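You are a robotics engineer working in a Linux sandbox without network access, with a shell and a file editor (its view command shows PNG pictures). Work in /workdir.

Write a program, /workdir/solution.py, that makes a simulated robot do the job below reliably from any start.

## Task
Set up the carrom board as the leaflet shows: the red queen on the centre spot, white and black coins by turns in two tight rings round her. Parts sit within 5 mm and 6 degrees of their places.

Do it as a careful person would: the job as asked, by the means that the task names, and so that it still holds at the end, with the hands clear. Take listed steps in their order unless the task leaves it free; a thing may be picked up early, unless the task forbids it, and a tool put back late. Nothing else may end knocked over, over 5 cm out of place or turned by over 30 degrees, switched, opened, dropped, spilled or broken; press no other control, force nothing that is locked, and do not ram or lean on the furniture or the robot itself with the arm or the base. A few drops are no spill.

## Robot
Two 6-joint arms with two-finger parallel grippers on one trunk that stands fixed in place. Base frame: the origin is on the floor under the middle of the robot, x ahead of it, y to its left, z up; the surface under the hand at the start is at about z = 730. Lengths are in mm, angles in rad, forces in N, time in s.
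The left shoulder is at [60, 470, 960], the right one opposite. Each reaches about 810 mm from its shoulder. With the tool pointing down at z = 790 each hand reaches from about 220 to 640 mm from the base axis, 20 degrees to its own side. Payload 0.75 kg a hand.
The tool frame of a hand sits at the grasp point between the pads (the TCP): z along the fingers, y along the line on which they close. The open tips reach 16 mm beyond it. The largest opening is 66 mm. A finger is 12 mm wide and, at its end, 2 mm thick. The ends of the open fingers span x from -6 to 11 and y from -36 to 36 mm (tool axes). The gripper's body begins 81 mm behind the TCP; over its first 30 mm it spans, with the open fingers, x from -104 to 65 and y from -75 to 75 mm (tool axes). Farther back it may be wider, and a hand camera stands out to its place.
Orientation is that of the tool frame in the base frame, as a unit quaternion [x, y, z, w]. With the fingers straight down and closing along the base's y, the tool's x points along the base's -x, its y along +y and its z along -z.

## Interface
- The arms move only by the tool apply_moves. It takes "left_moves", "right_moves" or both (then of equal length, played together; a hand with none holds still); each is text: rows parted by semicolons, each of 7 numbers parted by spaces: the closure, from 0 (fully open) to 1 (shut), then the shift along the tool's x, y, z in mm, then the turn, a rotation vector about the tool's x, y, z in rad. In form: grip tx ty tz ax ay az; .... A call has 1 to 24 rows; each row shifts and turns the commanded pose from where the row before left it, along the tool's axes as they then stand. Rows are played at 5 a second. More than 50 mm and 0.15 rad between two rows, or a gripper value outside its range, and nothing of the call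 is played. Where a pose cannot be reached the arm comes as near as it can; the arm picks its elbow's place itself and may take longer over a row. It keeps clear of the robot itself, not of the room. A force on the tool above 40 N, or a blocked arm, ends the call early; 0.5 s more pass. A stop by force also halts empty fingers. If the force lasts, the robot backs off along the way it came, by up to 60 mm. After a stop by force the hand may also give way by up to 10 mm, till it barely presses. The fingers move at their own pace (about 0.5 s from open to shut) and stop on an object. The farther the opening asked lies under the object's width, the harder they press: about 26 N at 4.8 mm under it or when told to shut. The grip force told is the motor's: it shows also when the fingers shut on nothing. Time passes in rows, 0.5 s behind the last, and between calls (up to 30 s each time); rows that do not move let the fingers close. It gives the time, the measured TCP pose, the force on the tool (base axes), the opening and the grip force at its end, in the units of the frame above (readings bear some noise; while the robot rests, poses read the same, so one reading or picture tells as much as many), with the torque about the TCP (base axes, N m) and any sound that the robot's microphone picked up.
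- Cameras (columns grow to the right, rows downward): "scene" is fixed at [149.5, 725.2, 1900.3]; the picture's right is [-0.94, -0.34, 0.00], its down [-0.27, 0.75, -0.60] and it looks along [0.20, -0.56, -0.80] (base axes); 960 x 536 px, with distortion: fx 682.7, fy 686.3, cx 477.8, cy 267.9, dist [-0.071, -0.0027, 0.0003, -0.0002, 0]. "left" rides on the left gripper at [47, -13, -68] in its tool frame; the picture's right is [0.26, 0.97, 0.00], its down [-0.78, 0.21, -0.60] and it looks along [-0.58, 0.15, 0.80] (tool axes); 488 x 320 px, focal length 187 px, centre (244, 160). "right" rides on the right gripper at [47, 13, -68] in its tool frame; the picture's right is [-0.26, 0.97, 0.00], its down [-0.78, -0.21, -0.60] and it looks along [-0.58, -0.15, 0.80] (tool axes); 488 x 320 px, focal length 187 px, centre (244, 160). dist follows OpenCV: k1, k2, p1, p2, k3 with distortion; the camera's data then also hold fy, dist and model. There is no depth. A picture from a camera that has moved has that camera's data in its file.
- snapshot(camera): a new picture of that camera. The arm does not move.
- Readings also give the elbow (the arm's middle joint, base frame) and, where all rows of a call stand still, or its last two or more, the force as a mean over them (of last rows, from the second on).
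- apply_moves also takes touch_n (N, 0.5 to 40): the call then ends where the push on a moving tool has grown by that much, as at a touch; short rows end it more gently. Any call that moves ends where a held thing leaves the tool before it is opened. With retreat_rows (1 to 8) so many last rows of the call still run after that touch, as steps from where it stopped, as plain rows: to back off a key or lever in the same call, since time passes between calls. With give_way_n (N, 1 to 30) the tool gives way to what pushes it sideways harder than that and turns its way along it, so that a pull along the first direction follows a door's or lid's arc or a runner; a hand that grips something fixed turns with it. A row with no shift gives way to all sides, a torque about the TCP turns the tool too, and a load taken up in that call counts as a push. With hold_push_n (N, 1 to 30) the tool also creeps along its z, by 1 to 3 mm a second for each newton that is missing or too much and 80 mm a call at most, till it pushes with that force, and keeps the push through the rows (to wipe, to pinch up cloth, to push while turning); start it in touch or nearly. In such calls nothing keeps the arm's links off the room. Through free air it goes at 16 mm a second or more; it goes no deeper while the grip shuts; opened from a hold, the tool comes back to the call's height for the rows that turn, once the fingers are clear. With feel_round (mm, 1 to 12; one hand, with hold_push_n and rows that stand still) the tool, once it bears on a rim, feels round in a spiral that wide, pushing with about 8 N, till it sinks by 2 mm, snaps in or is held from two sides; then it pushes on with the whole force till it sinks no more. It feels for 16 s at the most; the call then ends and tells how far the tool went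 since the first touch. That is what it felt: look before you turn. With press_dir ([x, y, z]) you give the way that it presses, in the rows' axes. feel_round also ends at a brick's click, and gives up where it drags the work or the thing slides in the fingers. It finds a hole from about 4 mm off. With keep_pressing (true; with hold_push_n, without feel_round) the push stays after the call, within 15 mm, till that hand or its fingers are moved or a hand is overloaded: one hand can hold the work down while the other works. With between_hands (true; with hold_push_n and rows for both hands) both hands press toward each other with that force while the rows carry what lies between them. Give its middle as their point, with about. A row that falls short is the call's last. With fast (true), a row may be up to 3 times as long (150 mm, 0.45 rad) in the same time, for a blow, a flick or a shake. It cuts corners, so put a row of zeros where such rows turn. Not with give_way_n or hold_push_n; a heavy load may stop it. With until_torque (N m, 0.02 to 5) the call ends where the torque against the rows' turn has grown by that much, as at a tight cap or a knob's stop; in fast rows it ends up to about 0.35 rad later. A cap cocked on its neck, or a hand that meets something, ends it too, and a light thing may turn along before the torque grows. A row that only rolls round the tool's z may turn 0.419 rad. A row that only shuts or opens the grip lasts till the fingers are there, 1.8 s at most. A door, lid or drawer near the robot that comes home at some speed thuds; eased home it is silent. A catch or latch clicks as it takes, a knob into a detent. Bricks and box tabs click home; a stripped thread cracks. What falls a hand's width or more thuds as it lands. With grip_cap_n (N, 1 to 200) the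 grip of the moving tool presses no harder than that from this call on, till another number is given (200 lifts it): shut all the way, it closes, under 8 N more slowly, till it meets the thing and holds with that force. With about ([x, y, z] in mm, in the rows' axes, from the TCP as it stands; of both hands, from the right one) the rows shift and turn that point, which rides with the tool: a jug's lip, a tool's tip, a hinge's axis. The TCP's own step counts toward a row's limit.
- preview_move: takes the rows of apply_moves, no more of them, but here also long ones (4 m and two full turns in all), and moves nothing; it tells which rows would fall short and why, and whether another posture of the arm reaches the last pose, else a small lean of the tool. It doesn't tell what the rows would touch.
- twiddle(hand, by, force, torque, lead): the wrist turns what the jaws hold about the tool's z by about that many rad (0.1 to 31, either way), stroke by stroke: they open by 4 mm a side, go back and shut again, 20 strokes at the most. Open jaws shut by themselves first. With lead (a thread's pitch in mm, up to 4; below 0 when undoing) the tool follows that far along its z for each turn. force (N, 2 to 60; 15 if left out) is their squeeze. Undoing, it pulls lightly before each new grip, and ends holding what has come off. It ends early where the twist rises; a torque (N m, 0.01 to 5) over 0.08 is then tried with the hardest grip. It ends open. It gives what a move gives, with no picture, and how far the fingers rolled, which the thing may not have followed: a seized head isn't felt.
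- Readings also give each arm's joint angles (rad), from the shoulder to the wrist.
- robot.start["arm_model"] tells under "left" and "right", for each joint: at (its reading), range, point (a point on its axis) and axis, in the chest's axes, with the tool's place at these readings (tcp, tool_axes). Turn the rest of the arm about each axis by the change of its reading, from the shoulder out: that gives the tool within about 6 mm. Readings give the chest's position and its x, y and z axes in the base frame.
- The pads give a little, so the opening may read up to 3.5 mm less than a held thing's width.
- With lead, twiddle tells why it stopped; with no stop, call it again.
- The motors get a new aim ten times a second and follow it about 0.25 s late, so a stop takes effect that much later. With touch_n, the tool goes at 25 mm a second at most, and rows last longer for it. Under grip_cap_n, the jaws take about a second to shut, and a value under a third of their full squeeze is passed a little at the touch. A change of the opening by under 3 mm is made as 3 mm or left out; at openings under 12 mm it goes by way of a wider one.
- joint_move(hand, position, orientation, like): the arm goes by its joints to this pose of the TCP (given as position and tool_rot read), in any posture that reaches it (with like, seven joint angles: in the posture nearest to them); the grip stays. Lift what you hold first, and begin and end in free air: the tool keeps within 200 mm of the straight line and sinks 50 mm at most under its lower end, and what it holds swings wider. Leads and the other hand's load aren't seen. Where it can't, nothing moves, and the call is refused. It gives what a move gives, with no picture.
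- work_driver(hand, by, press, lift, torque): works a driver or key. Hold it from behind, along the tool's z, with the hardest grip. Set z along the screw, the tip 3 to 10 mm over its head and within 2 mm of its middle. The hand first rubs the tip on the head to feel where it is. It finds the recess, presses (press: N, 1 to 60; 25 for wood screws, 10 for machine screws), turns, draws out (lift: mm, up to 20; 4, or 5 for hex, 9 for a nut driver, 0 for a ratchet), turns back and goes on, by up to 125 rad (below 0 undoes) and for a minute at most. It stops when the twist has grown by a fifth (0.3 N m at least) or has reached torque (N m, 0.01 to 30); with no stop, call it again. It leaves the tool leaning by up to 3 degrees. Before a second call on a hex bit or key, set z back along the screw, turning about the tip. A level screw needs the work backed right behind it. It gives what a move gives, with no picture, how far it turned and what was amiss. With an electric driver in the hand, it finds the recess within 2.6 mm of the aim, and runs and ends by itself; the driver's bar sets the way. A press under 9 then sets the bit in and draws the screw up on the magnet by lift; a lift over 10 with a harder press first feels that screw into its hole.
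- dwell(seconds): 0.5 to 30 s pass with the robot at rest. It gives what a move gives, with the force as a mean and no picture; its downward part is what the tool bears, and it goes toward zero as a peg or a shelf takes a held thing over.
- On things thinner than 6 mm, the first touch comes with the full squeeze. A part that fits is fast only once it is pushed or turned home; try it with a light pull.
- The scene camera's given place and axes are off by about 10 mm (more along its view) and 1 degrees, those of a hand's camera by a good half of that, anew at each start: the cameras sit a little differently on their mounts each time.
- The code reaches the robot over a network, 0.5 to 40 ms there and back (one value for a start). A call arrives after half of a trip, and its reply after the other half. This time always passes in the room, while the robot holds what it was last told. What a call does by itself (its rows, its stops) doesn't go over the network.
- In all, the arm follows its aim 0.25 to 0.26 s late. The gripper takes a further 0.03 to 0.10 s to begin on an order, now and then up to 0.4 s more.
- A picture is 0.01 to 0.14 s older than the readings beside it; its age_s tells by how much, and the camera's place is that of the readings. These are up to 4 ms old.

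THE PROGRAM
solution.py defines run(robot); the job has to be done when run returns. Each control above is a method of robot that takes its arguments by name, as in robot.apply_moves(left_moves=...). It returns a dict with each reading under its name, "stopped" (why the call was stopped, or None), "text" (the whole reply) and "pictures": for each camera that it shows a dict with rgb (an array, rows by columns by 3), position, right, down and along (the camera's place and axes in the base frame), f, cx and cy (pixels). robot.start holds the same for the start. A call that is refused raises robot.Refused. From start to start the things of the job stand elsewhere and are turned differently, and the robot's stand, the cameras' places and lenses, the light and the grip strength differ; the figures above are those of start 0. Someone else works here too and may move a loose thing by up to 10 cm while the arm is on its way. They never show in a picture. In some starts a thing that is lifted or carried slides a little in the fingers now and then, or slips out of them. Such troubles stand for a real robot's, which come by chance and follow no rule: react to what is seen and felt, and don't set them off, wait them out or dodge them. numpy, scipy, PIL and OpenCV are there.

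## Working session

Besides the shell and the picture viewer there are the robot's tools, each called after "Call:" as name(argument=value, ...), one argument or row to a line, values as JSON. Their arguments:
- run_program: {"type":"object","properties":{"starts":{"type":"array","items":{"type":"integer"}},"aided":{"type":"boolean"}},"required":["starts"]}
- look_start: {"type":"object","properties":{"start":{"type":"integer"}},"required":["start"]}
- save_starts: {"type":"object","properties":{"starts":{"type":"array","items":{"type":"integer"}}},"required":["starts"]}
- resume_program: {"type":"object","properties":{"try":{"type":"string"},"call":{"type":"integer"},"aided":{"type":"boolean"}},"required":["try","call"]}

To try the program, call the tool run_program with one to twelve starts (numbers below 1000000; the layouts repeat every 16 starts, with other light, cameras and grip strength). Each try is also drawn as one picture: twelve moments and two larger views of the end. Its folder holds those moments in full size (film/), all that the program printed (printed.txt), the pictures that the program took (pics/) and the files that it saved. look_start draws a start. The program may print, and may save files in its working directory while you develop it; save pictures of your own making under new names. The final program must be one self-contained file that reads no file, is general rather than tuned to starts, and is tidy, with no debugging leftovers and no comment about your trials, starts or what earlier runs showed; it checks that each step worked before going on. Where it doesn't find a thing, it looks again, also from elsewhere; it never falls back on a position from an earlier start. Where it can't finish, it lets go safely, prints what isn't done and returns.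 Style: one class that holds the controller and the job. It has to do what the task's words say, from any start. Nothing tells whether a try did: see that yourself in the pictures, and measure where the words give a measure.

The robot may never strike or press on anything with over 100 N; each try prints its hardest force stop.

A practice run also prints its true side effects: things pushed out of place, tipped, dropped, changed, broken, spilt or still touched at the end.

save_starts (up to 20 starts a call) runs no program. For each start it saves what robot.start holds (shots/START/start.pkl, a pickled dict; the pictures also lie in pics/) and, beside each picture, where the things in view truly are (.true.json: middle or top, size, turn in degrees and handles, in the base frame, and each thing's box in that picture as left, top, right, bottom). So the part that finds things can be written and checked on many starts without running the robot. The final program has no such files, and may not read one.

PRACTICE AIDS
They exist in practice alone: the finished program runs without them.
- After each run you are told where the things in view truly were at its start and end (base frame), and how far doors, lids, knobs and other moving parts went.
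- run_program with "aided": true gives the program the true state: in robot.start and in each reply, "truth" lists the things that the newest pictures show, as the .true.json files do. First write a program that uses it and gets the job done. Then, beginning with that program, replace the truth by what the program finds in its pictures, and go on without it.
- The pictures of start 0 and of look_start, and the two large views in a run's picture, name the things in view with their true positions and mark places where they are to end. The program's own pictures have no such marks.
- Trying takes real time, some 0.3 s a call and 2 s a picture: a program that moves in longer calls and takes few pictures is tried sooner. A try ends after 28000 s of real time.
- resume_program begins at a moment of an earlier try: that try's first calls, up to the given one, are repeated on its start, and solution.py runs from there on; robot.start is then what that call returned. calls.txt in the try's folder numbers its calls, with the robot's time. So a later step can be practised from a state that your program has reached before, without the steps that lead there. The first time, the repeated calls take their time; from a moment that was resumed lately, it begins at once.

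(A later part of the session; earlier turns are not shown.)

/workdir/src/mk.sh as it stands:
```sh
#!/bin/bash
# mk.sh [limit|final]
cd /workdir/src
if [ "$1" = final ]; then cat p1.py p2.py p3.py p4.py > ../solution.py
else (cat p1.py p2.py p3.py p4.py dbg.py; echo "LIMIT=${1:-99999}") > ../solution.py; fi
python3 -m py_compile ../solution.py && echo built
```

```bash
cd /workdir/src && cat p3.py
```

```text
    # ---- Moving

    @staticmethod
    def orientation(bearing, tilt):
        """Fingers leaning towards bearing, the camera on their far side."""
        return turn([0, 0, bearing]) @ turn([0, np.pi - tilt, 0]) @ turn([0, 0, np.pi])

    def stance(self, hand, angles=None):
        """The hand's pose as x, y, z of its heel, bearing and tilt."""
        tool = self.tool(hand, angles)
        return np.r_[transform(tool, HEEL), np.arctan2(tool[0, 1], -tool[1, 1]), np.arccos(-tool[2, 2])]

    def tool_at(self, stance):
        rotation = self.orientation(*stance[3:])
        return pose(stance[:3] - rotation @ HEEL, rotation)

    def shoulder(self, hand):
        return transform(self.base(), self.chest + self.model[hand]["point"][1])

    def azimuth(self, hand, point):
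        way = point[:2] - self.shoulder(hand)[:2]
        return np.arctan2(way[1], way[0])

    def stretch(self, hand, stance):
        """How far the wrist would be from the shoulder."""
        return np.linalg.norm(transform(self.tool_at(stance), (0, 0, -WRIST_TO_TCP)) - self.shoulder(hand))

    def reach(self, hand):
        return REACH + 200 * min(0.0, self.state[OFFSET[hand], SHOULDER])

    def straight_bearing(self, hand, point):
        """The bearing with which the hand reaches farthest."""
        return self.azimuth(hand, point) + SIDE[hand] * LEAST_SWING

    def least_tilt(self, hand, point, bearing):
        """The least tilt at which the hand reaches a coin at this point, or None."""
        for tilt in np.arange(LEAST_TILT, MOST_TILT + 1e-3, 0.01):
            heel = point - GRIP_OFFSET * heading(bearing)
            if self.stretch(hand, np.r_[heel, bearing, tilt]) < self.reach(hand):
                return tilt
        return None

    def easy_bearing(self, hand, point):
        """Close in, the fingers lean across the arm, or they would line up with the forearm."""
        across = np.interp(distance(point, self.shoulder(hand)), (280, 600), (1.05, 0.35))
        return self.azimuth(hand, point) + SIDE[hand] * across

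    def easy_stance(self, hand, point, tilt=0.0):
        """A stance at this point with the wrist well within its range."""
        bearing = self.easy_bearing(hand, point)
        return np.r_[point, bearing, max(tilt, self.least_tilt(hand, point, bearing) or MOST_TILT)]

    @staticmethod
    def descend_error(error, angles, free):
        """Damped Newton steps on the free joints."""
        angles = np.array(angles, float)
        for _ in range(40):
            now = error(angles)
            if np.abs(now).max() < 0.02:
                break
            jacobian = np.stack([error(angles + d) - now for d in 1e-5 * np.eye(6)[free]], 1) / 1e-5
            step = np.linalg.solve(jacobian.T @ jacobian + 4 * np.eye(len(free)), jacobian.T @ now)
            angles[free] -= step * min(1, 0.3 / np.abs(step).max())
        return angles

    def solve(self, hand, stance, seed=(0.3, 0.3, 1.5, 0.2, 1.0, 2.6)):
        """The true joint angles for a stance, turned or drawn in if it is out of reach."""
        bearing = SIDE[hand] * max(SIDE[hand] * stance[3], SIDE[hand] * self.straight_bearing(hand, stance))
        goal = self.tool_at(np.r_[stance[:3], bearing, stance[4]])
        outward = transform(goal, (0, 0, -WRIST_TO_TCP)) - self.shoulder(hand)
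        goal[:3, 3] -= outward * max(0, 1 - (self.reach(hand) + 3) / np.linalg.norm(outward))
        return self.descend_error(
            lambda angles: step_between(goal, self.tool(hand, angles)) * (200, 200, 200, 1, 1, 1),
            seed, list(range(6)))

    def swing(self, hand, angles, point, keep_shoulder=False):
        """The angles that bring the heel to a point nearby with the fewest and smoothest joints."""
        outward = WRIST if abs(angles[FOREARM]) < 0.5 and angles[ELBOW] < 1.6 else ELBOW
        free = [WAIST, outward] if keep_shoulder else [WAIST, outward, SHOULDER]
        return self.descend_error(lambda q: (self.heel(hand, q) - point)[:len(free)], angles, free)

    def lag(self, hand, angles, way):
        """How far each joint's aim must lie from where friction and load will let it stop.

        A joint that is to stand still is aimed at the middle of its slack,
        but for the shoulder, whose slack is too wide to cross for nothing.
        """
        lever = distance(self.heel(hand, angles), self.shoulder(hand)) / 500
        rising = np.array([2.5, -5, -2, 3.5, 3.5, 3.5]) / 1000 + self.extra_lag[hand][0]
        falling = np.array([-2.5, -12 - 31 * lever, -13, -3.5, -3.5, -3.5]) / 1000 + self.extra_lag[hand][1]
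        still = (rising + falling) / 2
        still[SHOULDER] = rising[SHOULDER] - 0.006
        return np.select([way > 0, way < 0], [rising, falling], still)

    def rows_to(self, hand, goal):
        """Rows that take the commanded pose to goal."""
        step = step_between(self.command[hand], goal)
        count = int(max(np.linalg.norm(step[:3]) / 0.14, np.linalg.norm(step[3:]) / 48)) + 1
        rows = []
        for _ in range(count):
            axes = self.command[hand][:3, :3]
            rows.append(np.r_[step[3:] @ axes, step[:3] @ axes] / count)
            self.command[hand] = shifted(self.command[hand], step / count)
        return rows

    def take_reading(self, hand, reading):
        """Take over the readings after a move, which makes the estimate less sure."""
        moved = np.abs(np.array(reading[hand + "_joint angles"])[JOINTS] - self.joints(hand)).max()
        self.reading = reading
        rows = slice(6 * PLAY[hand], 6 * PLAY[hand] + 6)
        self.state[PLAY[hand]] = self.covariance[rows] = self.covariance[:, rows] = 0
        self.loosen(PLAY[hand], ARM_SIGMA[2])
        self.loosen(OFFSET[hand], 0.0015 * moved)

    def order(self, hand, control, /, **arguments):
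        """Use one of the robot's controls; if it is refused or stopped, both hands' commanded poses are lost."""
        try:
            self.take_reading(hand, control(**arguments))
            stop = self.reading["stopped"]
            self.knocks += bool(stop) and "held thing" not in stop
            trouble = stop or ("out of reach" in self.reading["text"] and "a move fell short")
        except self.robot.Refused as refusal:
            trouble = refusal
        if trouble:
            self.command = dict.fromkeys(HANDS)
            raise Interrupted(f"the {hand} arm: {trouble}")

    def play(self, hand, rows):
        closure = 1 - self.opening[hand] / FULL_OPEN
        lines = [" ".join(f"{value:.6f}" for value in (closure, *row)) for row in rows]
        for first in range(0, len(lines), 24):
            self.order(hand, self.robot.apply_moves, **{hand + "_moves": ";".join(lines[first:first + 24])})

    def drive(self, hand, path, learn=True):
        """Run through these true joint angles, each joint aimed past its friction."""
        here = self.true_joints(hand)
        offset = here - self.joints(hand)
        lowest, highest = np.transpose(self.model[hand]["range"])[:, JOINTS] + [[0.004], [-0.004]]
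        rows, travel = [], np.zeros(6)
        for angles in path:
            move = angles - here
            way = np.sign(move) * (np.abs(move) > 2e-4)
            usual = self.lag(hand, angles, way)
            same = way == self.way[hand]
            local = self.aim[hand] - (here - offset) - self.lag(hand, here, self.way[hand])
            local = np.where(same | (way == 0), local, np.clip(local, -0.004, 0.004))
            self.aim[hand] = np.clip(angles - offset + usual + np.exp(-np.abs(move) / 0.02) * local, lowest, highest)
            rows += self.rows_to(hand, self.forward(hand, self.aim[hand]))
            self.way[hand], here, travel = way, angles, move + same * travel
        self.play(hand, rows + [np.zeros(6)])
        # The commanded pose wanders a little with each move, which along the arm shifts the joints far.
        wander = FOLDING * ((self.aim[hand] - self.joints(hand) - usual) @ FOLDING) / (FOLDING @ FOLDING)
        self.aim[hand] = self.aim[hand] - 0.9 * wander
        self.command[hand] = self.forward(hand, self.aim[hand])
        if learn:
            surprise = np.clip(self.aim[hand] - self.joints(hand) - usual, -0.008, 0.008)
            self.extra_lag[hand] += 0.15 * surprise * [travel > 0.015, travel < -0.015]
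            if self.heel(hand)[2] < self.heel(hand, path[-1])[2] - MOST_SAG:
                self.command[hand] = None
                raise Interrupted(f"the {hand} hand hangs lower than it was told")

    @staticmethod
    def divided(start, end, step):
        count = int(np.max(np.abs(end - start) / step)) + 1
        return list(np.linspace(start, end, count + 1)[1:])

    def route(self, hand, stances):
        """Joint angles along straight lines through these stances."""
        path, here = [self.true_joints(hand)], self.stance(hand)
        for stance in stances:
            for between in self.divided(here, stance, np.array([28, 28, 15, 0.1, 0.08])):
                path += self.divided(path[-1], self.solve(hand, between, path[-1]), 0.11)
            here = stance
        return path[1:]

    def over(self, hand, stance):
        """Stances that lead to this one at a height clear of the frame."""
        here = self.stance(hand)
        start, end = here.copy(), stance.copy()
        start[2], end[2] = max(here[2], TRAVEL_HEIGHT), max(stance[2], TRAVEL_HEIGHT)
        return [start] * int(here[2] < TRAVEL_HEIGHT - 12) + [end] + [stance] * int(stance[2] < TRAVEL_HEIGHT)

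    def travel(self, hand, stance):
        self.drive(hand, self.route(hand, self.over(hand, stance)))

    def arrive(self, hand, way, stance, short, height):
        """Follow a way and end short of a stance and above it, where nudges can take over."""
        path = self.route(hand, way)
        point = stance[:3] - short * heading(stance[3]) + (0, 0, height)
        goal = self.swing(hand, self.solve(hand, stance, path[-1]), point)
        self.drive(hand, path + self.divided(path[-1], goal, 0.05))

    def approach(self, hand, stance, short, height):
        """Arrive from above."""
        above = stance + np.r_[(0, 0, height + 16) - (short + 8) * heading(stance[3]), 0, 0]
        self.arrive(hand, self.over(hand, above), stance, short, height)

    def nudge(self, hand, point, pace=0.025, learn=True):
        """A short, exact move of the heel; the shoulder is spared a slight rise, as it sticks."""
        here = self.true_joints(hand)
        goal = self.swing(hand, here, point)
        if -0.005 < goal[SHOULDER] - here[SHOULDER] < 0:
            goal = self.swing(hand, here, point, keep_shoulder=True)
        self.drive(hand, self.divided(here, goal, pace), learn)

    def relax(self, hand):
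        """Let the joints stop pulling, or the hand would spring aside as it leaves what it touches."""
        self.way[hand] = np.zeros(6)
        self.aim[hand] = self.joints(hand) + self.lag(hand, self.true_joints(hand), self.way[hand])
        self.drive(hand, [self.true_joints(hand)])

    def withdraw(self, hand, short, height):
        """Draw the hand up and back, after taking up the shoulder's slack."""
        here, stance = self.true_joints(hand), self.stance(hand)
        path = [here - slack * np.eye(6)[SHOULDER] for slack in (0.001, 0.002)]
        for fraction in (0.06, 0.13, 0.22, 0.35, 0.6, 1):
            point = stance[:3] + fraction * (-short * heading(stance[3]) + (0, 0, height))
            path.append(self.swing(hand, path[-1], point))
        self.drive(hand, path)

    def set_opening(self, hand, opening):
        self.opening[hand] = opening
        self.play(hand, [np.zeros(6)] * 2)

    def jump(self, hand, stance):
        """Go to a stance by the joints, which also sets the commanded pose anew."""
        angles = self.solve(hand, stance) - self.state[OFFSET[hand]]
        goal = self.forward(hand, angles)
        self.order(hand, self.robot.joint_move, hand=hand, position=goal[:3, 3].tolist(),
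                   orientation=Rotation.from_matrix(goal[:3, :3]).as_quat().tolist(),
                   like=np.insert(angles, 2, 0).tolist())
        self.command[hand], self.aim[hand], self.way[hand] = goal, angles, np.zeros(6)

    def rise(self, hand):
        """Go straight up; if the commanded pose was lost, go on to where it can be set anew."""
        height = self.heel(hand)[2]
        if self.command[hand] is not None:
            self.withdraw(hand, 0, max(5, TRAVEL_HEIGHT - height))
            return
        if height < 70:
            self.command[hand] = self.forward(hand, self.joints(hand))
            self.play(hand, [row for _ in range(4) for row in self.rows_to(
                hand, shifted(self.command[hand], np.array([0, 0, 0, 0, 0, (100 - height) / 4])))])
        self.jump(hand, self.easy_stance(hand, PARKING[hand]))

    def use(self, hand):
        """Give this hand the board to itself."""
        other = HANDS[hand == "left"]
        for lost in (other, hand):
            if self.command[lost] is None:
                self.active = lost
                self.rise(lost)
        if other in self.calibrated:
            self.park(other)
        self.active = hand

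    def park(self, hand):
        """Take the hand off the board, unless it is high up beside it already."""
        heel = self.heel(hand)
        beside = SIDE[hand] * heel[1] < -300 or distance(heel, PARKING[hand]) < 30
        if not beside or heel[2] < 60:
            self.active = hand
            self.travel(hand, self.easy_stance(hand, PARKING[hand]))
```

```bash
cd /workdir/src && sed -n 1,330p p4.py
```

```text
    # ---- Keeping track of the coins

    def note_coins(self, view, middle, span):
        """Bring the list of coins up to date with what a picture shows."""
        found = [coin for coin in self.find_coins(view, middle, span) if coin.support > LEAST_SUPPORT[coin.kind]]
        self.coins = [coin for coin in self.coins
                      if all(distance(coin.at, new.at) > (13 if coin.tilted else 22) for new in found)]
        unseen, self.coins = self.coins, self.coins + found
        for coin in unseen:
            outline = self.rings(view, coin.at, [RADIUS])
            in_view = sample(view.clear, outline).mean() > 0.85 and distance(coin.at, middle) < span - 5
            if in_view and not coin.tilted and self.is_gone(view, coin):
                self.forget(coin)

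    def is_gone(self, view, coin):
        """Whether a coin has left; the queen, hard to tell from the centre spot, stays once she is hemmed in."""
        neighbours = sum(0 < distance(coin.at, other.at) < PITCH + 5 for other in self.coins)
        hemmed_in = coin.kind == "red" and neighbours > 2 and self.count("red") == 1
        return not hemmed_in and not self.shows(view, coin)

    def forget(self, coin):
        """Strike a coin off the list; a search will begin where the first of its kind went missing."""
        if not coin.tilted and not self.lacks(coin.kind):
            self.plan_search(coin.kind, coin.at)
        self.coins = [other for other in self.coins if other is not coin]

    def refit(self, view, coin, slack=14.0):
        """Measure a coin anew from close by."""
        if coin.tilted:
            fits = [fit for fit in self.find_tilted(view, coin.kind) if distance(fit.at, coin.at) < slack]
        else:
            fits = self.find_coins(view, coin.at, slack) + [self.fit_coin(view, coin.at, 2.0)]
        fits = [fit for fit in fits if fit and fit.kind == coin.kind]
        if fits:
            coin.at = max(fits, key=lambda fit: fit.support).at
        elif coin.tilted or not self.shows(view, coin):
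            self.forget(coin)
            raise Interrupted(f"a {coin.kind} coin is no longer where it was seen")

    def look_over(self, point, height):
        """Look at the coins round a point with the hand on that side."""
        hand = "left" if point[1] > 150 else "right"
        self.use(hand)
        if not self.held[hand]:
            self.opening[hand] = FULL_OPEN
        heel = at_height(point - 25 * heading(self.easy_bearing(hand, point)), height)
        self.travel(hand, self.easy_stance(hand, np.clip(heel, *LOOK_LIMITS)))
        view = self.look(hand)
        self.note_coins(view, point, 1.5 * height)
        return view

    def check_calibration(self, view):
        """Have the hands calibrated anew if a picture of the board does not show it where it should be."""
        if not view.on_board and self.calibrations_left:
            self.calibrated = set()
            raise Interrupted("the board is not where it was")

    def inspect(self):
        """Measure the pattern."""
        self.check_calibration(self.look_over(np.zeros(3), MIDDLE_LOOK))

    def failures(self, coin):
        """How often a coin has been tried in vain where it lies."""
        return sum(distance(coin.at, at) < 10 for at in self.tried)

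    def count(self, kind):
        return sum(coin.kind == kind and self.failures(coin) < 3 for coin in self.coins)

    def lacks(self, kind):
        return self.count(kind) < self.stock[kind]

    def plan_search(self, kind, start=None):
        """Plan a tour of all lookouts, beginning at start or else beside the board."""
        if start is None:
            start = np.array([-90.0, -350.0 if kind == "black" else 350.0, 0.0])
        lookouts = sorted(LOOKOUTS, key=lambda point: distance(point, start))
        self.tours[kind] = [(start, FAR_LOOK), (start, NEAR_LOOK)] + [(point, FAR_LOOK) for point in lookouts]

    def search(self, kind):
        """Go on with the tour till all coins of a kind are known; those not found are sought again when due."""
        checked = [coin.at for coin in self.coins if coin.tilted]
        while self.tours[kind]:
            view = self.look_over(*self.tours[kind].pop(0))
            for suspect in self.find_tilted(view, kind)[:3] if self.lacks(kind) else []:
                if self.lacks(kind) and all(distance(suspect.at, at) > 20 for at in checked):
                    checked.append(suspect.at)
                    nearer = self.find_tilted(self.look_over(suspect.at, NEAR_LOOK), kind)
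                    if self.lacks(kind):
                        self.coins += [coin for coin in nearer if distance(coin.at, suspect.at) < 15][:1]
            if not self.lacks(kind):
                return
        self.stock[kind] = self.count(kind)

    def laid(self, place):
        """The coin that lies on this place or nearly, or None."""
        return next((coin for coin in self.coins if coin.kind == place.kind and not coin.tilted
                     and distance(coin.at, place.at) < 14), None)

    def loose_coins(self):
        laid = [self.laid(place) for place in self.places]
        return [coin for coin in self.coins if not any(coin is other for other in laid)]

    def room_along(self, start, end, moving=None):
        """How near the middle of any other coin a straight way comes."""
        return min([distance_from_way(coin.at, start, end) for coin in self.coins if coin is not moving] + [99.0])

    # ---- Handling one coin

    def clearance(self, stance, others):
        """The least gap between the open hand and the frame, the robot's stand or these coins."""
        sections = (-6, 5, 2, 16), (-8, 7, 6, 8), (-10, 10, 13, -8)
        fingers = [(x, side * (PICK_OPENING / 2 + y), z) for side in (-1, 1)
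                   for back, front, y, z in sections for x in (back, 0, front)]
        body = [(-112, y, z) for y in (-25, 25) for z in (-120, -85)]
        points = transform(self.tool_at(stance), fingers + body)
        in_base = transform(np.linalg.inv(self.base()), points)
        out = off_centre(points)
        gaps = [np.max([out - FRAME_OUTER, FRAME_INNER - out, points[:, 2] - FRAME_TOP], 0),
                np.maximum(in_base[:, 0] - STAND_FRONT, in_base[:, 2] - STAND_TOP)]
        gaps += [np.maximum(distance(points, coin.at) - RADIUS, points[:, 2] - coin.at[2] - THICKNESS)
                 for coin in others]
        return np.min(gaps)

    def plan_grip(self, hand, coin):
        """The best stance in which to grip a coin and its clearance, or None.

        After a failure the fingers close along one or the other side of the
        trays, in case they met a rim.
        """
        others = [other for other in self.coins if other is not coin and distance(other.at, coin.at) < 70]
        wanted = (self.easy_bearing(hand, coin.at), SIDE[hand] * np.pi / 2, 0.0)[self.failures(coin) % 3]
        plans = []
        for swing in np.arange(LEAST_SWING, 1.75, 0.08):
            bearing = self.azimuth(hand, coin.at) + SIDE[hand] * swing
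            tilt = self.least_tilt(hand, coin.at, bearing)
            if tilt:
                stance = np.r_[coin.at - GRIP_OFFSET * heading(bearing), bearing, tilt]
                room = self.clearance(stance, others)
                plans.append((2 * abs(bearing - wanted) + 5 * tilt - min(room, 6), stance, room))
        return min(plans, key=lambda plan: plan[0])[1:] if plans else None

    def straddle(self, hand, coin, stance):
        """Bring the open fingers down round a coin; whether they got there."""
        forward = heading(stance[3])
        # The more the fingers lean, the less of their pads lies ahead of the heel.
        seat = (3 * coin.tilted - np.interp(stance[4], (LEAST_TILT, MOST_TILT), (GRIP_OFFSET, 2.0))) * forward
        self.opening[hand] = PICK_OPENING
        self.approach(hand, stance, *((35, 45) if coin.tilted else (10, 30)))
        self.refit(self.look(hand), coin)
        if coin.tilted:
            self.approach(hand, np.r_[coin.at + seat, stance[3:]], 3, 32)
            self.look(hand)
        self.nudge(hand, coin.at + seat - (1 if coin.tilted else 5) * forward + (0, 0, 11))
        for attempt in range(5):
            view = self.look(hand)
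            if not coin.tilted:
                self.refit(view, coin)
            miss = coin.at + seat - self.heel(hand)
            down = miss[2] > -1.8
            if (down and abs(miss @ forward) < 2.3 and distance(miss, (0, 0)) < 4.2) or attempt == 4:
                break
            step = at_height(miss - 0.2 * (miss @ forward) * forward, max(miss[2] - 1, 0) if down else miss[2] - 1)
            self.nudge(hand, self.heel(hand) + step, 0.02, learn=False)
        return distance(miss, (0, 0)) < 5 and miss[2] > -4

    def pick(self, hand, coin, stance):
        """Grip a coin and lift it; one that is tilted or was missed before is tried from wherever the fingers get."""
        self.use(hand)
        if not self.straddle(hand, coin, stance) and not coin.tilted and self.failures(coin) < 3:
            raise Interrupted(f"the fingers did not get down round a {coin.kind} coin")
        self.set_opening(hand, 0.0)
        across_edge, across_faces = 24 < self.width(hand) < 31.5, 5 < self.width(hand) < 8.5
        if not across_edge and not across_faces:
            self.set_opening(hand, PICK_OPENING)
            raise Interrupted(f"the fingers missed a {coin.kind} coin")
        self.forget(coin)
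        self.tried = [at for at in self.tried if distance(at, coin.at) > RADIUS]
        self.held[hand] = SimpleNamespace(kind=coin.kind, tilted=coin.tilted or across_faces, tilt=stance[4])
        self.withdraw(hand, 4, self.carry_height(coin.at) - min(coin.at[2], self.heel(hand)[2]))

    def holding(self, hand):
        return self.opening[hand] == 0 and self.width(hand) > 3.5

    def carry_height(self, point):
        """Coins are carried low, where a fall does least harm, but clear of what lies in the way."""
        if abs(off_centre(point) - FRAME_MIDDLE) < 65:
            return FRAME_TOP + 13
        below = [coin.at[2] + (2 * RADIUS if coin.tilted else THICKNESS)
                 for coin in self.loose_coins() if distance(coin.at, point) < 65]
        return max(below + [0.0]) + 12

    def carry(self, hand, stance):
        """Take the held coin to just above a stance, past the pockets and round the pattern."""
        here, forward = self.stance(hand), heading(stance[3])
        lane = 14.0
        if distance(stance, (0, 0)) < RING_ROAD:
            lane = max(lane, stance[:3] @ forward + np.sqrt(RING_ROAD ** 2 - np.cross(stance[:3], forward)[2] ** 2))
        entry = stance[:3] - lane * forward
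        angles = [(np.arctan2(y, x) - LAY_BEARING) % (2 * np.pi) + LAY_BEARING for x, y in (here[:2], entry[:2])]
        radii = np.clip([distance(here, (0, 0)), distance(entry, (0, 0))], RING_ROAD, 175)
        if distance(here, (0, 0)) > 190:
            off_diagonal = angles[0] % (np.pi / 2) - np.pi / 4
            angles[0] += np.copysign(max(0.0, 0.38 - abs(off_diagonal)), off_diagonal)
        count = int(abs(angles[1] - angles[0]) / 0.19) + 2
        arc = np.linspace(*radii, count)[:, None] * heading(np.linspace(*angles, count))
        corners = [at_height(here, 0), *arc, stance[:3] - 14 * forward]
        points = [point for start, end in zip(corners, corners[1:]) if distance(start, end) > 3
                  for point in self.divided(start, end, 27)]
        turning = np.minimum(1, np.arange(1, len(points) + 1) / max(1, len(points) - lane / 27))
        way = [np.r_[at_height(point, self.carry_height(point)), here[3:] + share * (stance[3:] - here[3:])]
               for point, share in zip(points, turning)]
        self.arrive(hand, way, stance, 7, 10)

    def set_down(self, hand, spot, bearing):
        """Carry the held coin to a spot on the board and let go; the fingers stay round it."""
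        held = self.held[hand]
        tilt = max(held.tilt, self.least_tilt(hand, spot, bearing) or MOST_TILT)
        stance = np.r_[spot - GRIP_OFFSET * heading(bearing), bearing, tilt]
        self.carry(hand, stance)
        self.check_calibration(self.look(hand))
        for _ in range(3):
            if self.heel(hand)[2] > 1.5 and not held.tilted:
                self.nudge(hand, stance[:3], learn=False)
        if not self.holding(hand):
            raise Interrupted(f"a {held.kind} coin slipped from the fingers")
        if held.tilted:
            self.tip_out(hand)
        else:
            self.set_opening(hand, PICK_OPENING)
        self.held[hand] = None
        self.coins.append(new_coin(held.kind, at_height(self.heel(hand) + GRIP_OFFSET * heading(bearing), 0), 1.0))
        return self.coins[-1]

    def tip_out(self, hand):
        """Let go of a coin that was gripped on edge with the hand leaning, so that it falls flat."""
        level = self.command[hand]
        bearing = self.stance(hand)[3]
        lean = 0.55 * SIDE[hand] * heading(bearing) - 0.28 * heading(bearing + np.pi / 2)
        self.play(hand, self.rows_to(hand, shifted(level, np.r_[lean, 0, 0, 3])))
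        self.set_opening(hand, PICK_OPENING)
        self.play(hand, self.rows_to(hand, shifted(self.command[hand], np.array([0, 0, 0, 0, 0, 30.0])))
                  + self.rows_to(hand, shifted(level, np.array([0, 0, 0, 0, 0, 30.0]))))
        self.relax(hand)

    def put_aside(self, hand):
        """Set the held coin down on a free spot, if possible on one that both hands reach."""
        def merit(spot):
            in_reach = self.least_tilt(hand, spot, self.easy_bearing(hand, spot)) is not None
            return in_reach, min(self.room_along(spot, spot), 54)

        spot = max(SIDING * heading(SIDING_ANGLES), key=merit)
        self.use(hand)
        coin = self.set_down(hand, spot, self.easy_bearing(hand, spot))
        self.withdraw(hand, 10, 36)
        self.refit(self.look(hand), coin)

    def get_behind(self, coin, forward):
        """Bring the fingers down to the board behind a coin and narrow them."""
        for _ in range(3):
            self.nudge("right", coin.at - (PUSH_OFFSET + 5) * forward + (0, 0, 1.5), 0.05)
            self.refit(self.look("right"), coin)
            if (coin.at - self.heel("right")) @ forward > PUSH_OFFSET + 0.5:
                break
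        self.opening["right"] = NARROW_OPENING
        for _ in range(3):
            self.nudge("right", at_height(self.heel("right"), min(self.heel("right")[2], self.push_height())),
                       learn=False)
            if self.heel("right")[2] < 1:
                break

    def push_height(self):
        """Fingers that lean far are kept on the board, as they ride up on a coin more easily."""
        return np.interp(self.stance("right")[4], (LEAST_TILT, 0.45), (0.0, -2.0))

    def push(self, coin, target, forward):
        """Push a coin home ahead of the narrowed fingers; False if they ride up on it."""
        ahead = PUSH_OFFSET * forward
        for _ in range(12):
            left = (target - coin.at) @ forward
            if left < 0.9:
                break
            if ahead @ forward < 18.5 and self.heel("right")[2] > 1.5:
                return False
            goal = target - max(0.0, 0.3 * left - 0.6, left - 24) * forward
            self.nudge("right", at_height(goal - ahead, self.push_height()), np.clip(left / 900, 0.005, 0.025),
                       learn=False)
            coin.at = at_height(self.heel("right") + ahead, 0)
            self.refit(self.look("right"), coin)
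            ahead = at_height(coin.at - self.heel("right"), 0)
        return True

    def lay(self, place):
        """Set the held coin down short of its place and push it home."""
        bearing = np.interp(distance(place.at, self.shoulder("right")), (690, 735),
                            (LAY_BEARING, self.straight_bearing("right", place.at)))
        forward, short = heading(bearing), 22.0
        while (self.least_tilt("right", place.at - short * forward, bearing) or np.pi) > self.held["right"].tilt + 0.05:
            short += 2
        coin = self.set_down("right", place.at - short * forward, bearing)
        for _ in range(5):
            self.get_behind(coin, forward)
            if self.push(coin, place.at, forward):
                break
            self.relax("right")
            self.withdraw("right", 0, 10)
        self.withdraw("right", 25, 30)
        self.inspect()

    def can_drag(self, point):
        return self.least_tilt("right", point, self.straight_bearing("right", point)) is not None

    def drag(self, coin, target):
        """Draw a coin over the board with the fingertips resting on its top, where they hide it."""
        far = distance(coin.at, self.shoulder("right")) > 640
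        bearing = (self.straight_bearing if far else self.easy_bearing)("right", coin.at)
        forward = heading(bearing)
        seat = (0, 0, THICKNESS) - GRIP_OFFSET * forward
        stance = np.r_[coin.at + seat, bearing, self.least_tilt("right", coin.at, bearing) or MOST_TILT]
        self.use("right")
        self.opening["right"] = DRAG_OPENING
        self.approach("right", stance, 14, 22)
        self.refit(self.look("right"), coin)
        if distance(coin.at, target) < GOOD_ENOUGH:
            return
        for short, height in ((3, 8), (0.5, 4), (0, -3)):
            self.nudge("right", coin.at + seat - short * forward + (0, 0, height), 0.02, learn=False)
            self.look("right")
        seat = self.heel("right") - coin.at
        for _ in range(14):
            left = distance(coin.at, target)
```

```bash
cd /workdir/src && sed -n '331,$p' p4.py
```

```text
            if left < 0.8:
                break
            step = (target - coin.at) * min(0.9, 25 / left)
            height = min(seat[2], THICKNESS - 1) - min(0.3 + 0.15 * left, 4.0)
            self.nudge("right", at_height(self.heel("right") + step, coin.at[2] + height),
                       np.clip(left / 600, 0.005, 0.03), learn=False)
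            self.look("right")
            coin.at = at_height(self.heel("right") - seat, coin.at[2])
        self.relax("right")
        self.withdraw("right", 0, 30)
        if distance(coin.at, (0, 0)) > 90:
            self.look_over(coin.at, MIDDLE_LOOK)
        self.inspect()

    # ---- The job

    def from_base(self, point):
        return transform(self.base(), point)

    def search_board(self):
        """Look for the board from several places within the right hand's reach."""
        for point in ((470, -190, 910), (430, -120, 880), (500, -300, 900), (400, -20, 900), (380, -250, 950)):
            self.travel("right", self.easy_stance("right", self.from_base(point), 0.56))
            if self.find_board(self.picture("right"), 3):
                return
        raise Interrupted("the board was not found")

    def learn_mount(self, hand):
        """Learn how the camera sits on the hand from the fingertips, seen against the board."""
        if hand in self.fingertips and self.fit_mount(*self.fingertips[hand]):
            return
        edges = []
        for count, point in enumerate(CALIBRATION[hand]):
            self.travel(hand, self.easy_stance(hand, np.array(point)))
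            for opening in (FULL_OPEN, 46, 28):
                self.set_opening(hand, opening)
                view = self.picture(hand)
                edges += self.fingertip_edges(view, -1) + self.fingertip_edges(view, 1)
            if count and self.fit_mount(view, edges):
                self.fingertips[hand] = view, edges
                return
        raise Interrupted(f"the {hand} fingertips were not made out")

    def learn_offsets(self, hand):
        """Learn the joints' offsets from looks at the board in different postures."""
        found = False
        if not self.held[hand]:
            self.opening[hand] = PICK_OPENING
        for count, point in enumerate(CALIBRATION[hand][2:] + CALIBRATION[hand]):
            self.travel(hand, self.easy_stance(hand, np.array(point), 0.45))
            found = (found and self.look(hand).on_board) or self.find_board(self.picture(hand), 2)
            if found and count >= 3:
                return
        raise Interrupted(f"the {hand} hand's camera did not find the board")

    def prepare(self):
        """Find the board and calibrate the hands, taking nothing for known."""
        if not self.calibrations_left:
            raise Unfinished("the hands could not be calibrated")
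        self.calibrations_left -= 1
        for hand in HANDS:
            self.active = hand
            move = self.jump if self.command[hand] is None else self.travel
            move(hand, self.easy_stance(hand, self.from_base((420, -SIDE[hand] * 400, 930))))
        self.state, self.covariance = first_estimate()
        self.coins, self.tried, self.calibrated = [], [], set()
        for kind in self.stock:
            self.plan_search(kind)
        self.search_board()
        self.covariance = first_estimate()[1]    # that first sight of the board is only a guide
        for hand in reversed(HANDS):
            self.use(hand)
            self.learn_mount(hand)
            self.learn_offsets(hand)
            self.calibrated.add(hand)
        self.inspect()

    def fetch(self, coins):
        """Pick up the handiest of these coins; if all are hemmed in, draw one into the open."""
        options = []
        for coin in coins:
            for rank, hand in enumerate(("right", "left") if coin.at[1] < 170 else ("left",)):
                plan = self.failures(coin) < 9 and self.plan_grip(hand, coin)
                if plan:
                    options.append(((self.failures(coin), -min(plan[1], 1.0), off_centre(coin.at) > FRAME_INNER,
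                                     rank, coin.support < 0.6, -coin.at[0]), hand, coin, *plan))
        if not options:
            raise Unfinished(f"a {coins[0].kind} coin cannot be picked up")
        _, hand, coin, stance, room = min(options, key=lambda option: option[0])
        self.tried.append(coin.at)
        on_board = off_centre(coin.at) < FRAME_INNER and not coin.tilted
        if room < 0.5 and on_board and self.can_drag(coin.at) and self.failures(coin) % 3:
            self.clear_away(coin)
        else:
            self.pick(hand, coin, stance)

    def clear_away(self, coin):
        """Draw a coin to a free spot outside the ring road."""
        spots = [radius * heading(angle) for radius in (150, 180) for angle in np.arange(2.0, 6.0, 0.1)]

        def cost(spot):
            start = coin.at + 6 * (spot - coin.at) / (distance(spot, coin.at) + 1e-9)
            return (distance(spot, coin.at) - 20 * min(self.room_along(start, spot, coin), 33)
                    - 10 * min(self.room_along(spot, spot, coin), 55) + 300 * (distance(spot, coin.at) < 20))

        self.drag(coin, min(filter(self.can_drag, spots), key=cost))

    def obstacles(self, place):
        """The coins in the way of filling a place: loose ones near the pattern and laid ones behind it."""
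        forward = heading(LAY_BEARING)
        empty = [other.at for other in self.places if not self.laid(other)]
        loose = [coin for coin in self.loose_coins() if distance(coin.at, empty).min() < 33
                 or (distance(coin.at, (0, 0)) < RING_ROAD + 20 and coin.at @ forward < 40)]
        behind = [self.laid(other) for other in self.places
                  if self.laid(other) and (place.at - other.at) @ forward > 0.45 * distance(place.at, other.at)]
        return loose + behind

    def error(self, place):
        return distance(self.laid(place).at, place.at) if self.laid(place) else np.inf

    def fill(self, place):
        """Take the next step towards filling a place."""
        spares = [coin for coin in self.loose_coins() if coin.kind == place.kind]
        obstacles = self.obstacles(place)
        strays = [coin for coin in spares if distance(coin.at, place.at) < 110 and not coin.tilted
                  and self.can_drag(coin.at) and self.room_along(coin.at, place.at, coin) > 26]
        if len(obstacles) > 1 and strays and place.repairs < 3 and self.can_drag(place.at):
            self.repair(place, strays[0])
        elif obstacles or spares:
            self.fetch(obstacles or spares)
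        else:
            self.stock[place.kind] = self.count(place.kind) + 1
            self.plan_search(place.kind)
            self.search(place.kind)
            if not any(coin.kind == place.kind for coin in self.loose_coins()):
                raise Unfinished(f"a {place.kind} coin was not found")

    def repair(self, place, coin):
        place.repairs += 1
        self.drag(coin, place.at)

    def advance(self):
        """Do what is needed next; False once nothing is."""
        empty = next((place for place in self.places if not self.laid(place)), None)
        off = [place for place in self.places if self.laid(place) and place.repairs < 6
               and self.error(place) > GOOD_ENOUGH + 0.25 * place.repairs and self.can_drag(self.laid(place).at)]
        missing = [kind for kind in ("black", "white", "red") if self.lacks(kind)]
        held = self.held["right"]
        if len(self.calibrated) < len(HANDS):
            self.prepare()
        elif held and empty and held.kind == empty.kind and not held.tilted and not self.obstacles(empty):
            self.lay(empty)
        elif held or self.held["left"]:
            self.put_aside("right" if held else "left")
        elif missing:
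            self.search(missing[0])
        elif off:
            worst = max(off, key=self.error)
            self.repair(worst, self.laid(worst))
        elif empty:
            self.fill(empty)
        else:
            return False
        return True

    def get_clear(self, hand):
        """Rise from where a step broke off, and note whether the held coin is lost."""
        if self.held[hand] and not self.holding(hand):
            self.plan_search(self.held[hand].kind, at_height(self.heel(hand), 0))
            self.held[hand] = None
        if not self.held[hand] and self.opening[hand] == 0:
            self.opening[hand] = PICK_OPENING
        self.rise(hand)

    def recover(self):
        """After a step broke off: get clear, and see what became of the coins."""
        spot = at_height(self.heel(self.active), 0)
        self.get_clear(self.active)
        if len(self.calibrated) == len(HANDS):
            self.look_over(spot, FAR_LOOK)
            self.inspect()

    def work(self):
        shaken = False
        for _ in range(MOST_STEPS):
            if self.knocks > MOST_KNOCKS:
                raise Unfinished("the arms keep running into something")
            try:
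                if shaken:
                    self.recover()
                shaken = False
                if not self.advance():
                    return
            except Interrupted as reason:
                print(f"Beginning anew: {reason}.")
                shaken = True
        raise Unfinished("too many steps went wrong")

    def leave(self, hand):
        """Set down what the hand still holds and take it off the board."""
        for _ in range(3):
            try:
                self.get_clear(hand)
                if self.held[hand]:
                    self.put_aside(hand)
                self.park(hand)
                return
            except Interrupted as reason:
                print(f"While leaving: {reason}.")

    def set_up(self):
        try:
            self.work()
        except Unfinished as reason:
            print(f"Giving up: {reason}.")
        self.calibrations_left = 0
        for hand in sorted(HANDS, key=lambda hand: hand != self.active):
            self.leave(hand)
        wrong = [place for place in self.places if self.error(place) > TOLERANCE]
        for place in wrong:
            print(f"Not done: the {place.kind} coin at {place.at[:2].round()} mm from the centre spot.")
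        if not wrong:
            print(f"The board is set up; no coin is more than {max(map(self.error, self.places)):.1f} mm off.")


def run(robot):
    Carrom(robot).set_up()
```

```bash
cd /workdir/src && ./mk.sh 2500 && cat dbg.py | head -60
```

```text
built


import pickle, time, traceback, sys
np.set_printoptions(precision=1,suppress=True,linewidth=220,sign=' ')
class Counted:
    def __init__(s,r): s.r=r;s.n=0;s.start=r.start;s.Refused=r.Refused;s.truth=None
    def __getattr__(s,k):
        f=getattr(s.r,k)
        def g(**kw):
            s.n+=1;x=f(**kw)
            if k=='snapshot': s.truth=x.get('truth')
            return x
        return g
class Dbg(Carrom):
    def __init__(s,r):
        s.f=open('log.txt','w');s.V=[];s.phase='';s.t0=time.time();s.ev=[];super().__init__(r)
    def L(s,*a):
        print(s.robot.n,*a,file=s.f,flush=True)
    def picture(s,h):
        v=super().picture(h);s.V.append(dict(n=s.robot.n,hand=h,phase=s.phase,f=v.focal,fits=[],width=s.width(h),q=s.joints(h),held=s.held[h] and s.held[h].kind,truth=s.robot.truth,gains=s.gains[h].copy()));s.rec(v);return v
    def rec(s,v):
        s.V[-1].update(camera=v.camera,on=v.on_board,tool=s.tool(v.hand),mount=s.mount(v.hand),state=s.state.copy(),coins=[(c.kind,c.at) for c in s.coins])
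    def look(s,h):
        a=s.heel(h);v=super().look(h);s.rec(v);st=s.stance(h)
        s.L('   look',int(v.on_board),'heel',st[:3],np.degrees(st[3:]),'corr',st[:3]-a);return v
    def find_board(s,v,least):
        ok=super().find_board(v,least);s.rec(v);s.L('find_board',ok,s.state[BASE][2:]*[57.3,1,1,1]);return ok
    def fit_mount(s,v,E):
        ok=super().fit_mount(v,E);s.L('mount',ok,s.mount(v.hand)[:3,3],np.array([(project(v,s.mount(v.hand),p)-u)@n for p,u,n in E]));return ok
    def fit_coin(s,v,guess,*a,**k):
        c=super().fit_coin(v,guess,*a,**k)
        if c: s.V[-1]['fits'].append((c.kind,guess,c.at,c.support))
        return c
    def refit(s,v,coin,*a):
        s.V[-1]['refit']=(coin.kind,coin.at,a);super().refit(v,coin,*a);d=coin.at-s.heel(v.hand);b=s.stance(v.hand)[3];F=s.V[-1]['fits']
        s.L('     coin',coin.at,'rel',np.array([d@heading(b),d@heading(b+np.pi/2),d[2]]),'sup %.2f'%(F and F[0][3] or 0))
    def note_coins(s,v,*a):
        s.V[-1]['note']=a;old=list(s.coins);super().note_coins(v,*a);F=[c for c in s.coins if not any(c is o for o in old)];s.L('     seen',' '.join('%s%.1f,%.1f,%.0f(%.1f)'%(k.kind[0],*k.at,k.support) for k in F))
    def errs(s):
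        return ' '.join('%s%.1f'%(p.kind[0],distance(s.laid(p).at,p.at)) if s.laid(p) else '-' for p in s.places)
    def inspect(s):
        s.phase='inspect';super().inspect();s.L('STATE',s.errs(),'| loose',''.join(sorted(c.kind[0] for c in s.loose_coins())))
    def drive(s,h,path,learn=True):
        q0=s.true_joints(h);super().drive(h,path,learn);q=s.true_joints(h)
        s.L('  drive',h[0],len(path),'goal',s.heel(h,path[-1]),'err',s.heel(h)-s.heel(h,path[-1]),'dq',np.round(1e3*(path[-1]-q0)).astype(int),'lag',np.round(1e3*(s.aim[h]-s.joints(h))).astype(int))
    def set_opening(s,h,w):
        super().set_opening(h,w);s.L('  opening',h[0],w,s.width(h),s.reading[h+'_grip_force'])
    def order(s,h,/,*a,**k):
        try: super().order(h,*a,**k)
        except Interrupted as e:
            s.L('STOP',str(e)[:90],s.heel(h));raise
    def pick(s,h,coin,st):
        s.phase='pick';s.L('PICK',h,coin.kind,coin.at,np.degrees(st[3:]),'up'*coin.tilted,'t',s.reading['clock'],round(time.time()-s.t0));super().pick(h,coin,st)
    def advance(s):
        if s.robot.n>LIMIT: raise SystemExit
        return super().advance()
    def lay(s,p):
        s.phase='lay';s.L('LAY',p.at);super().lay(p)
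    def put_aside(s,h):
        s.phase='aside';s.L('ASIDE',h);super().put_aside(h)
```

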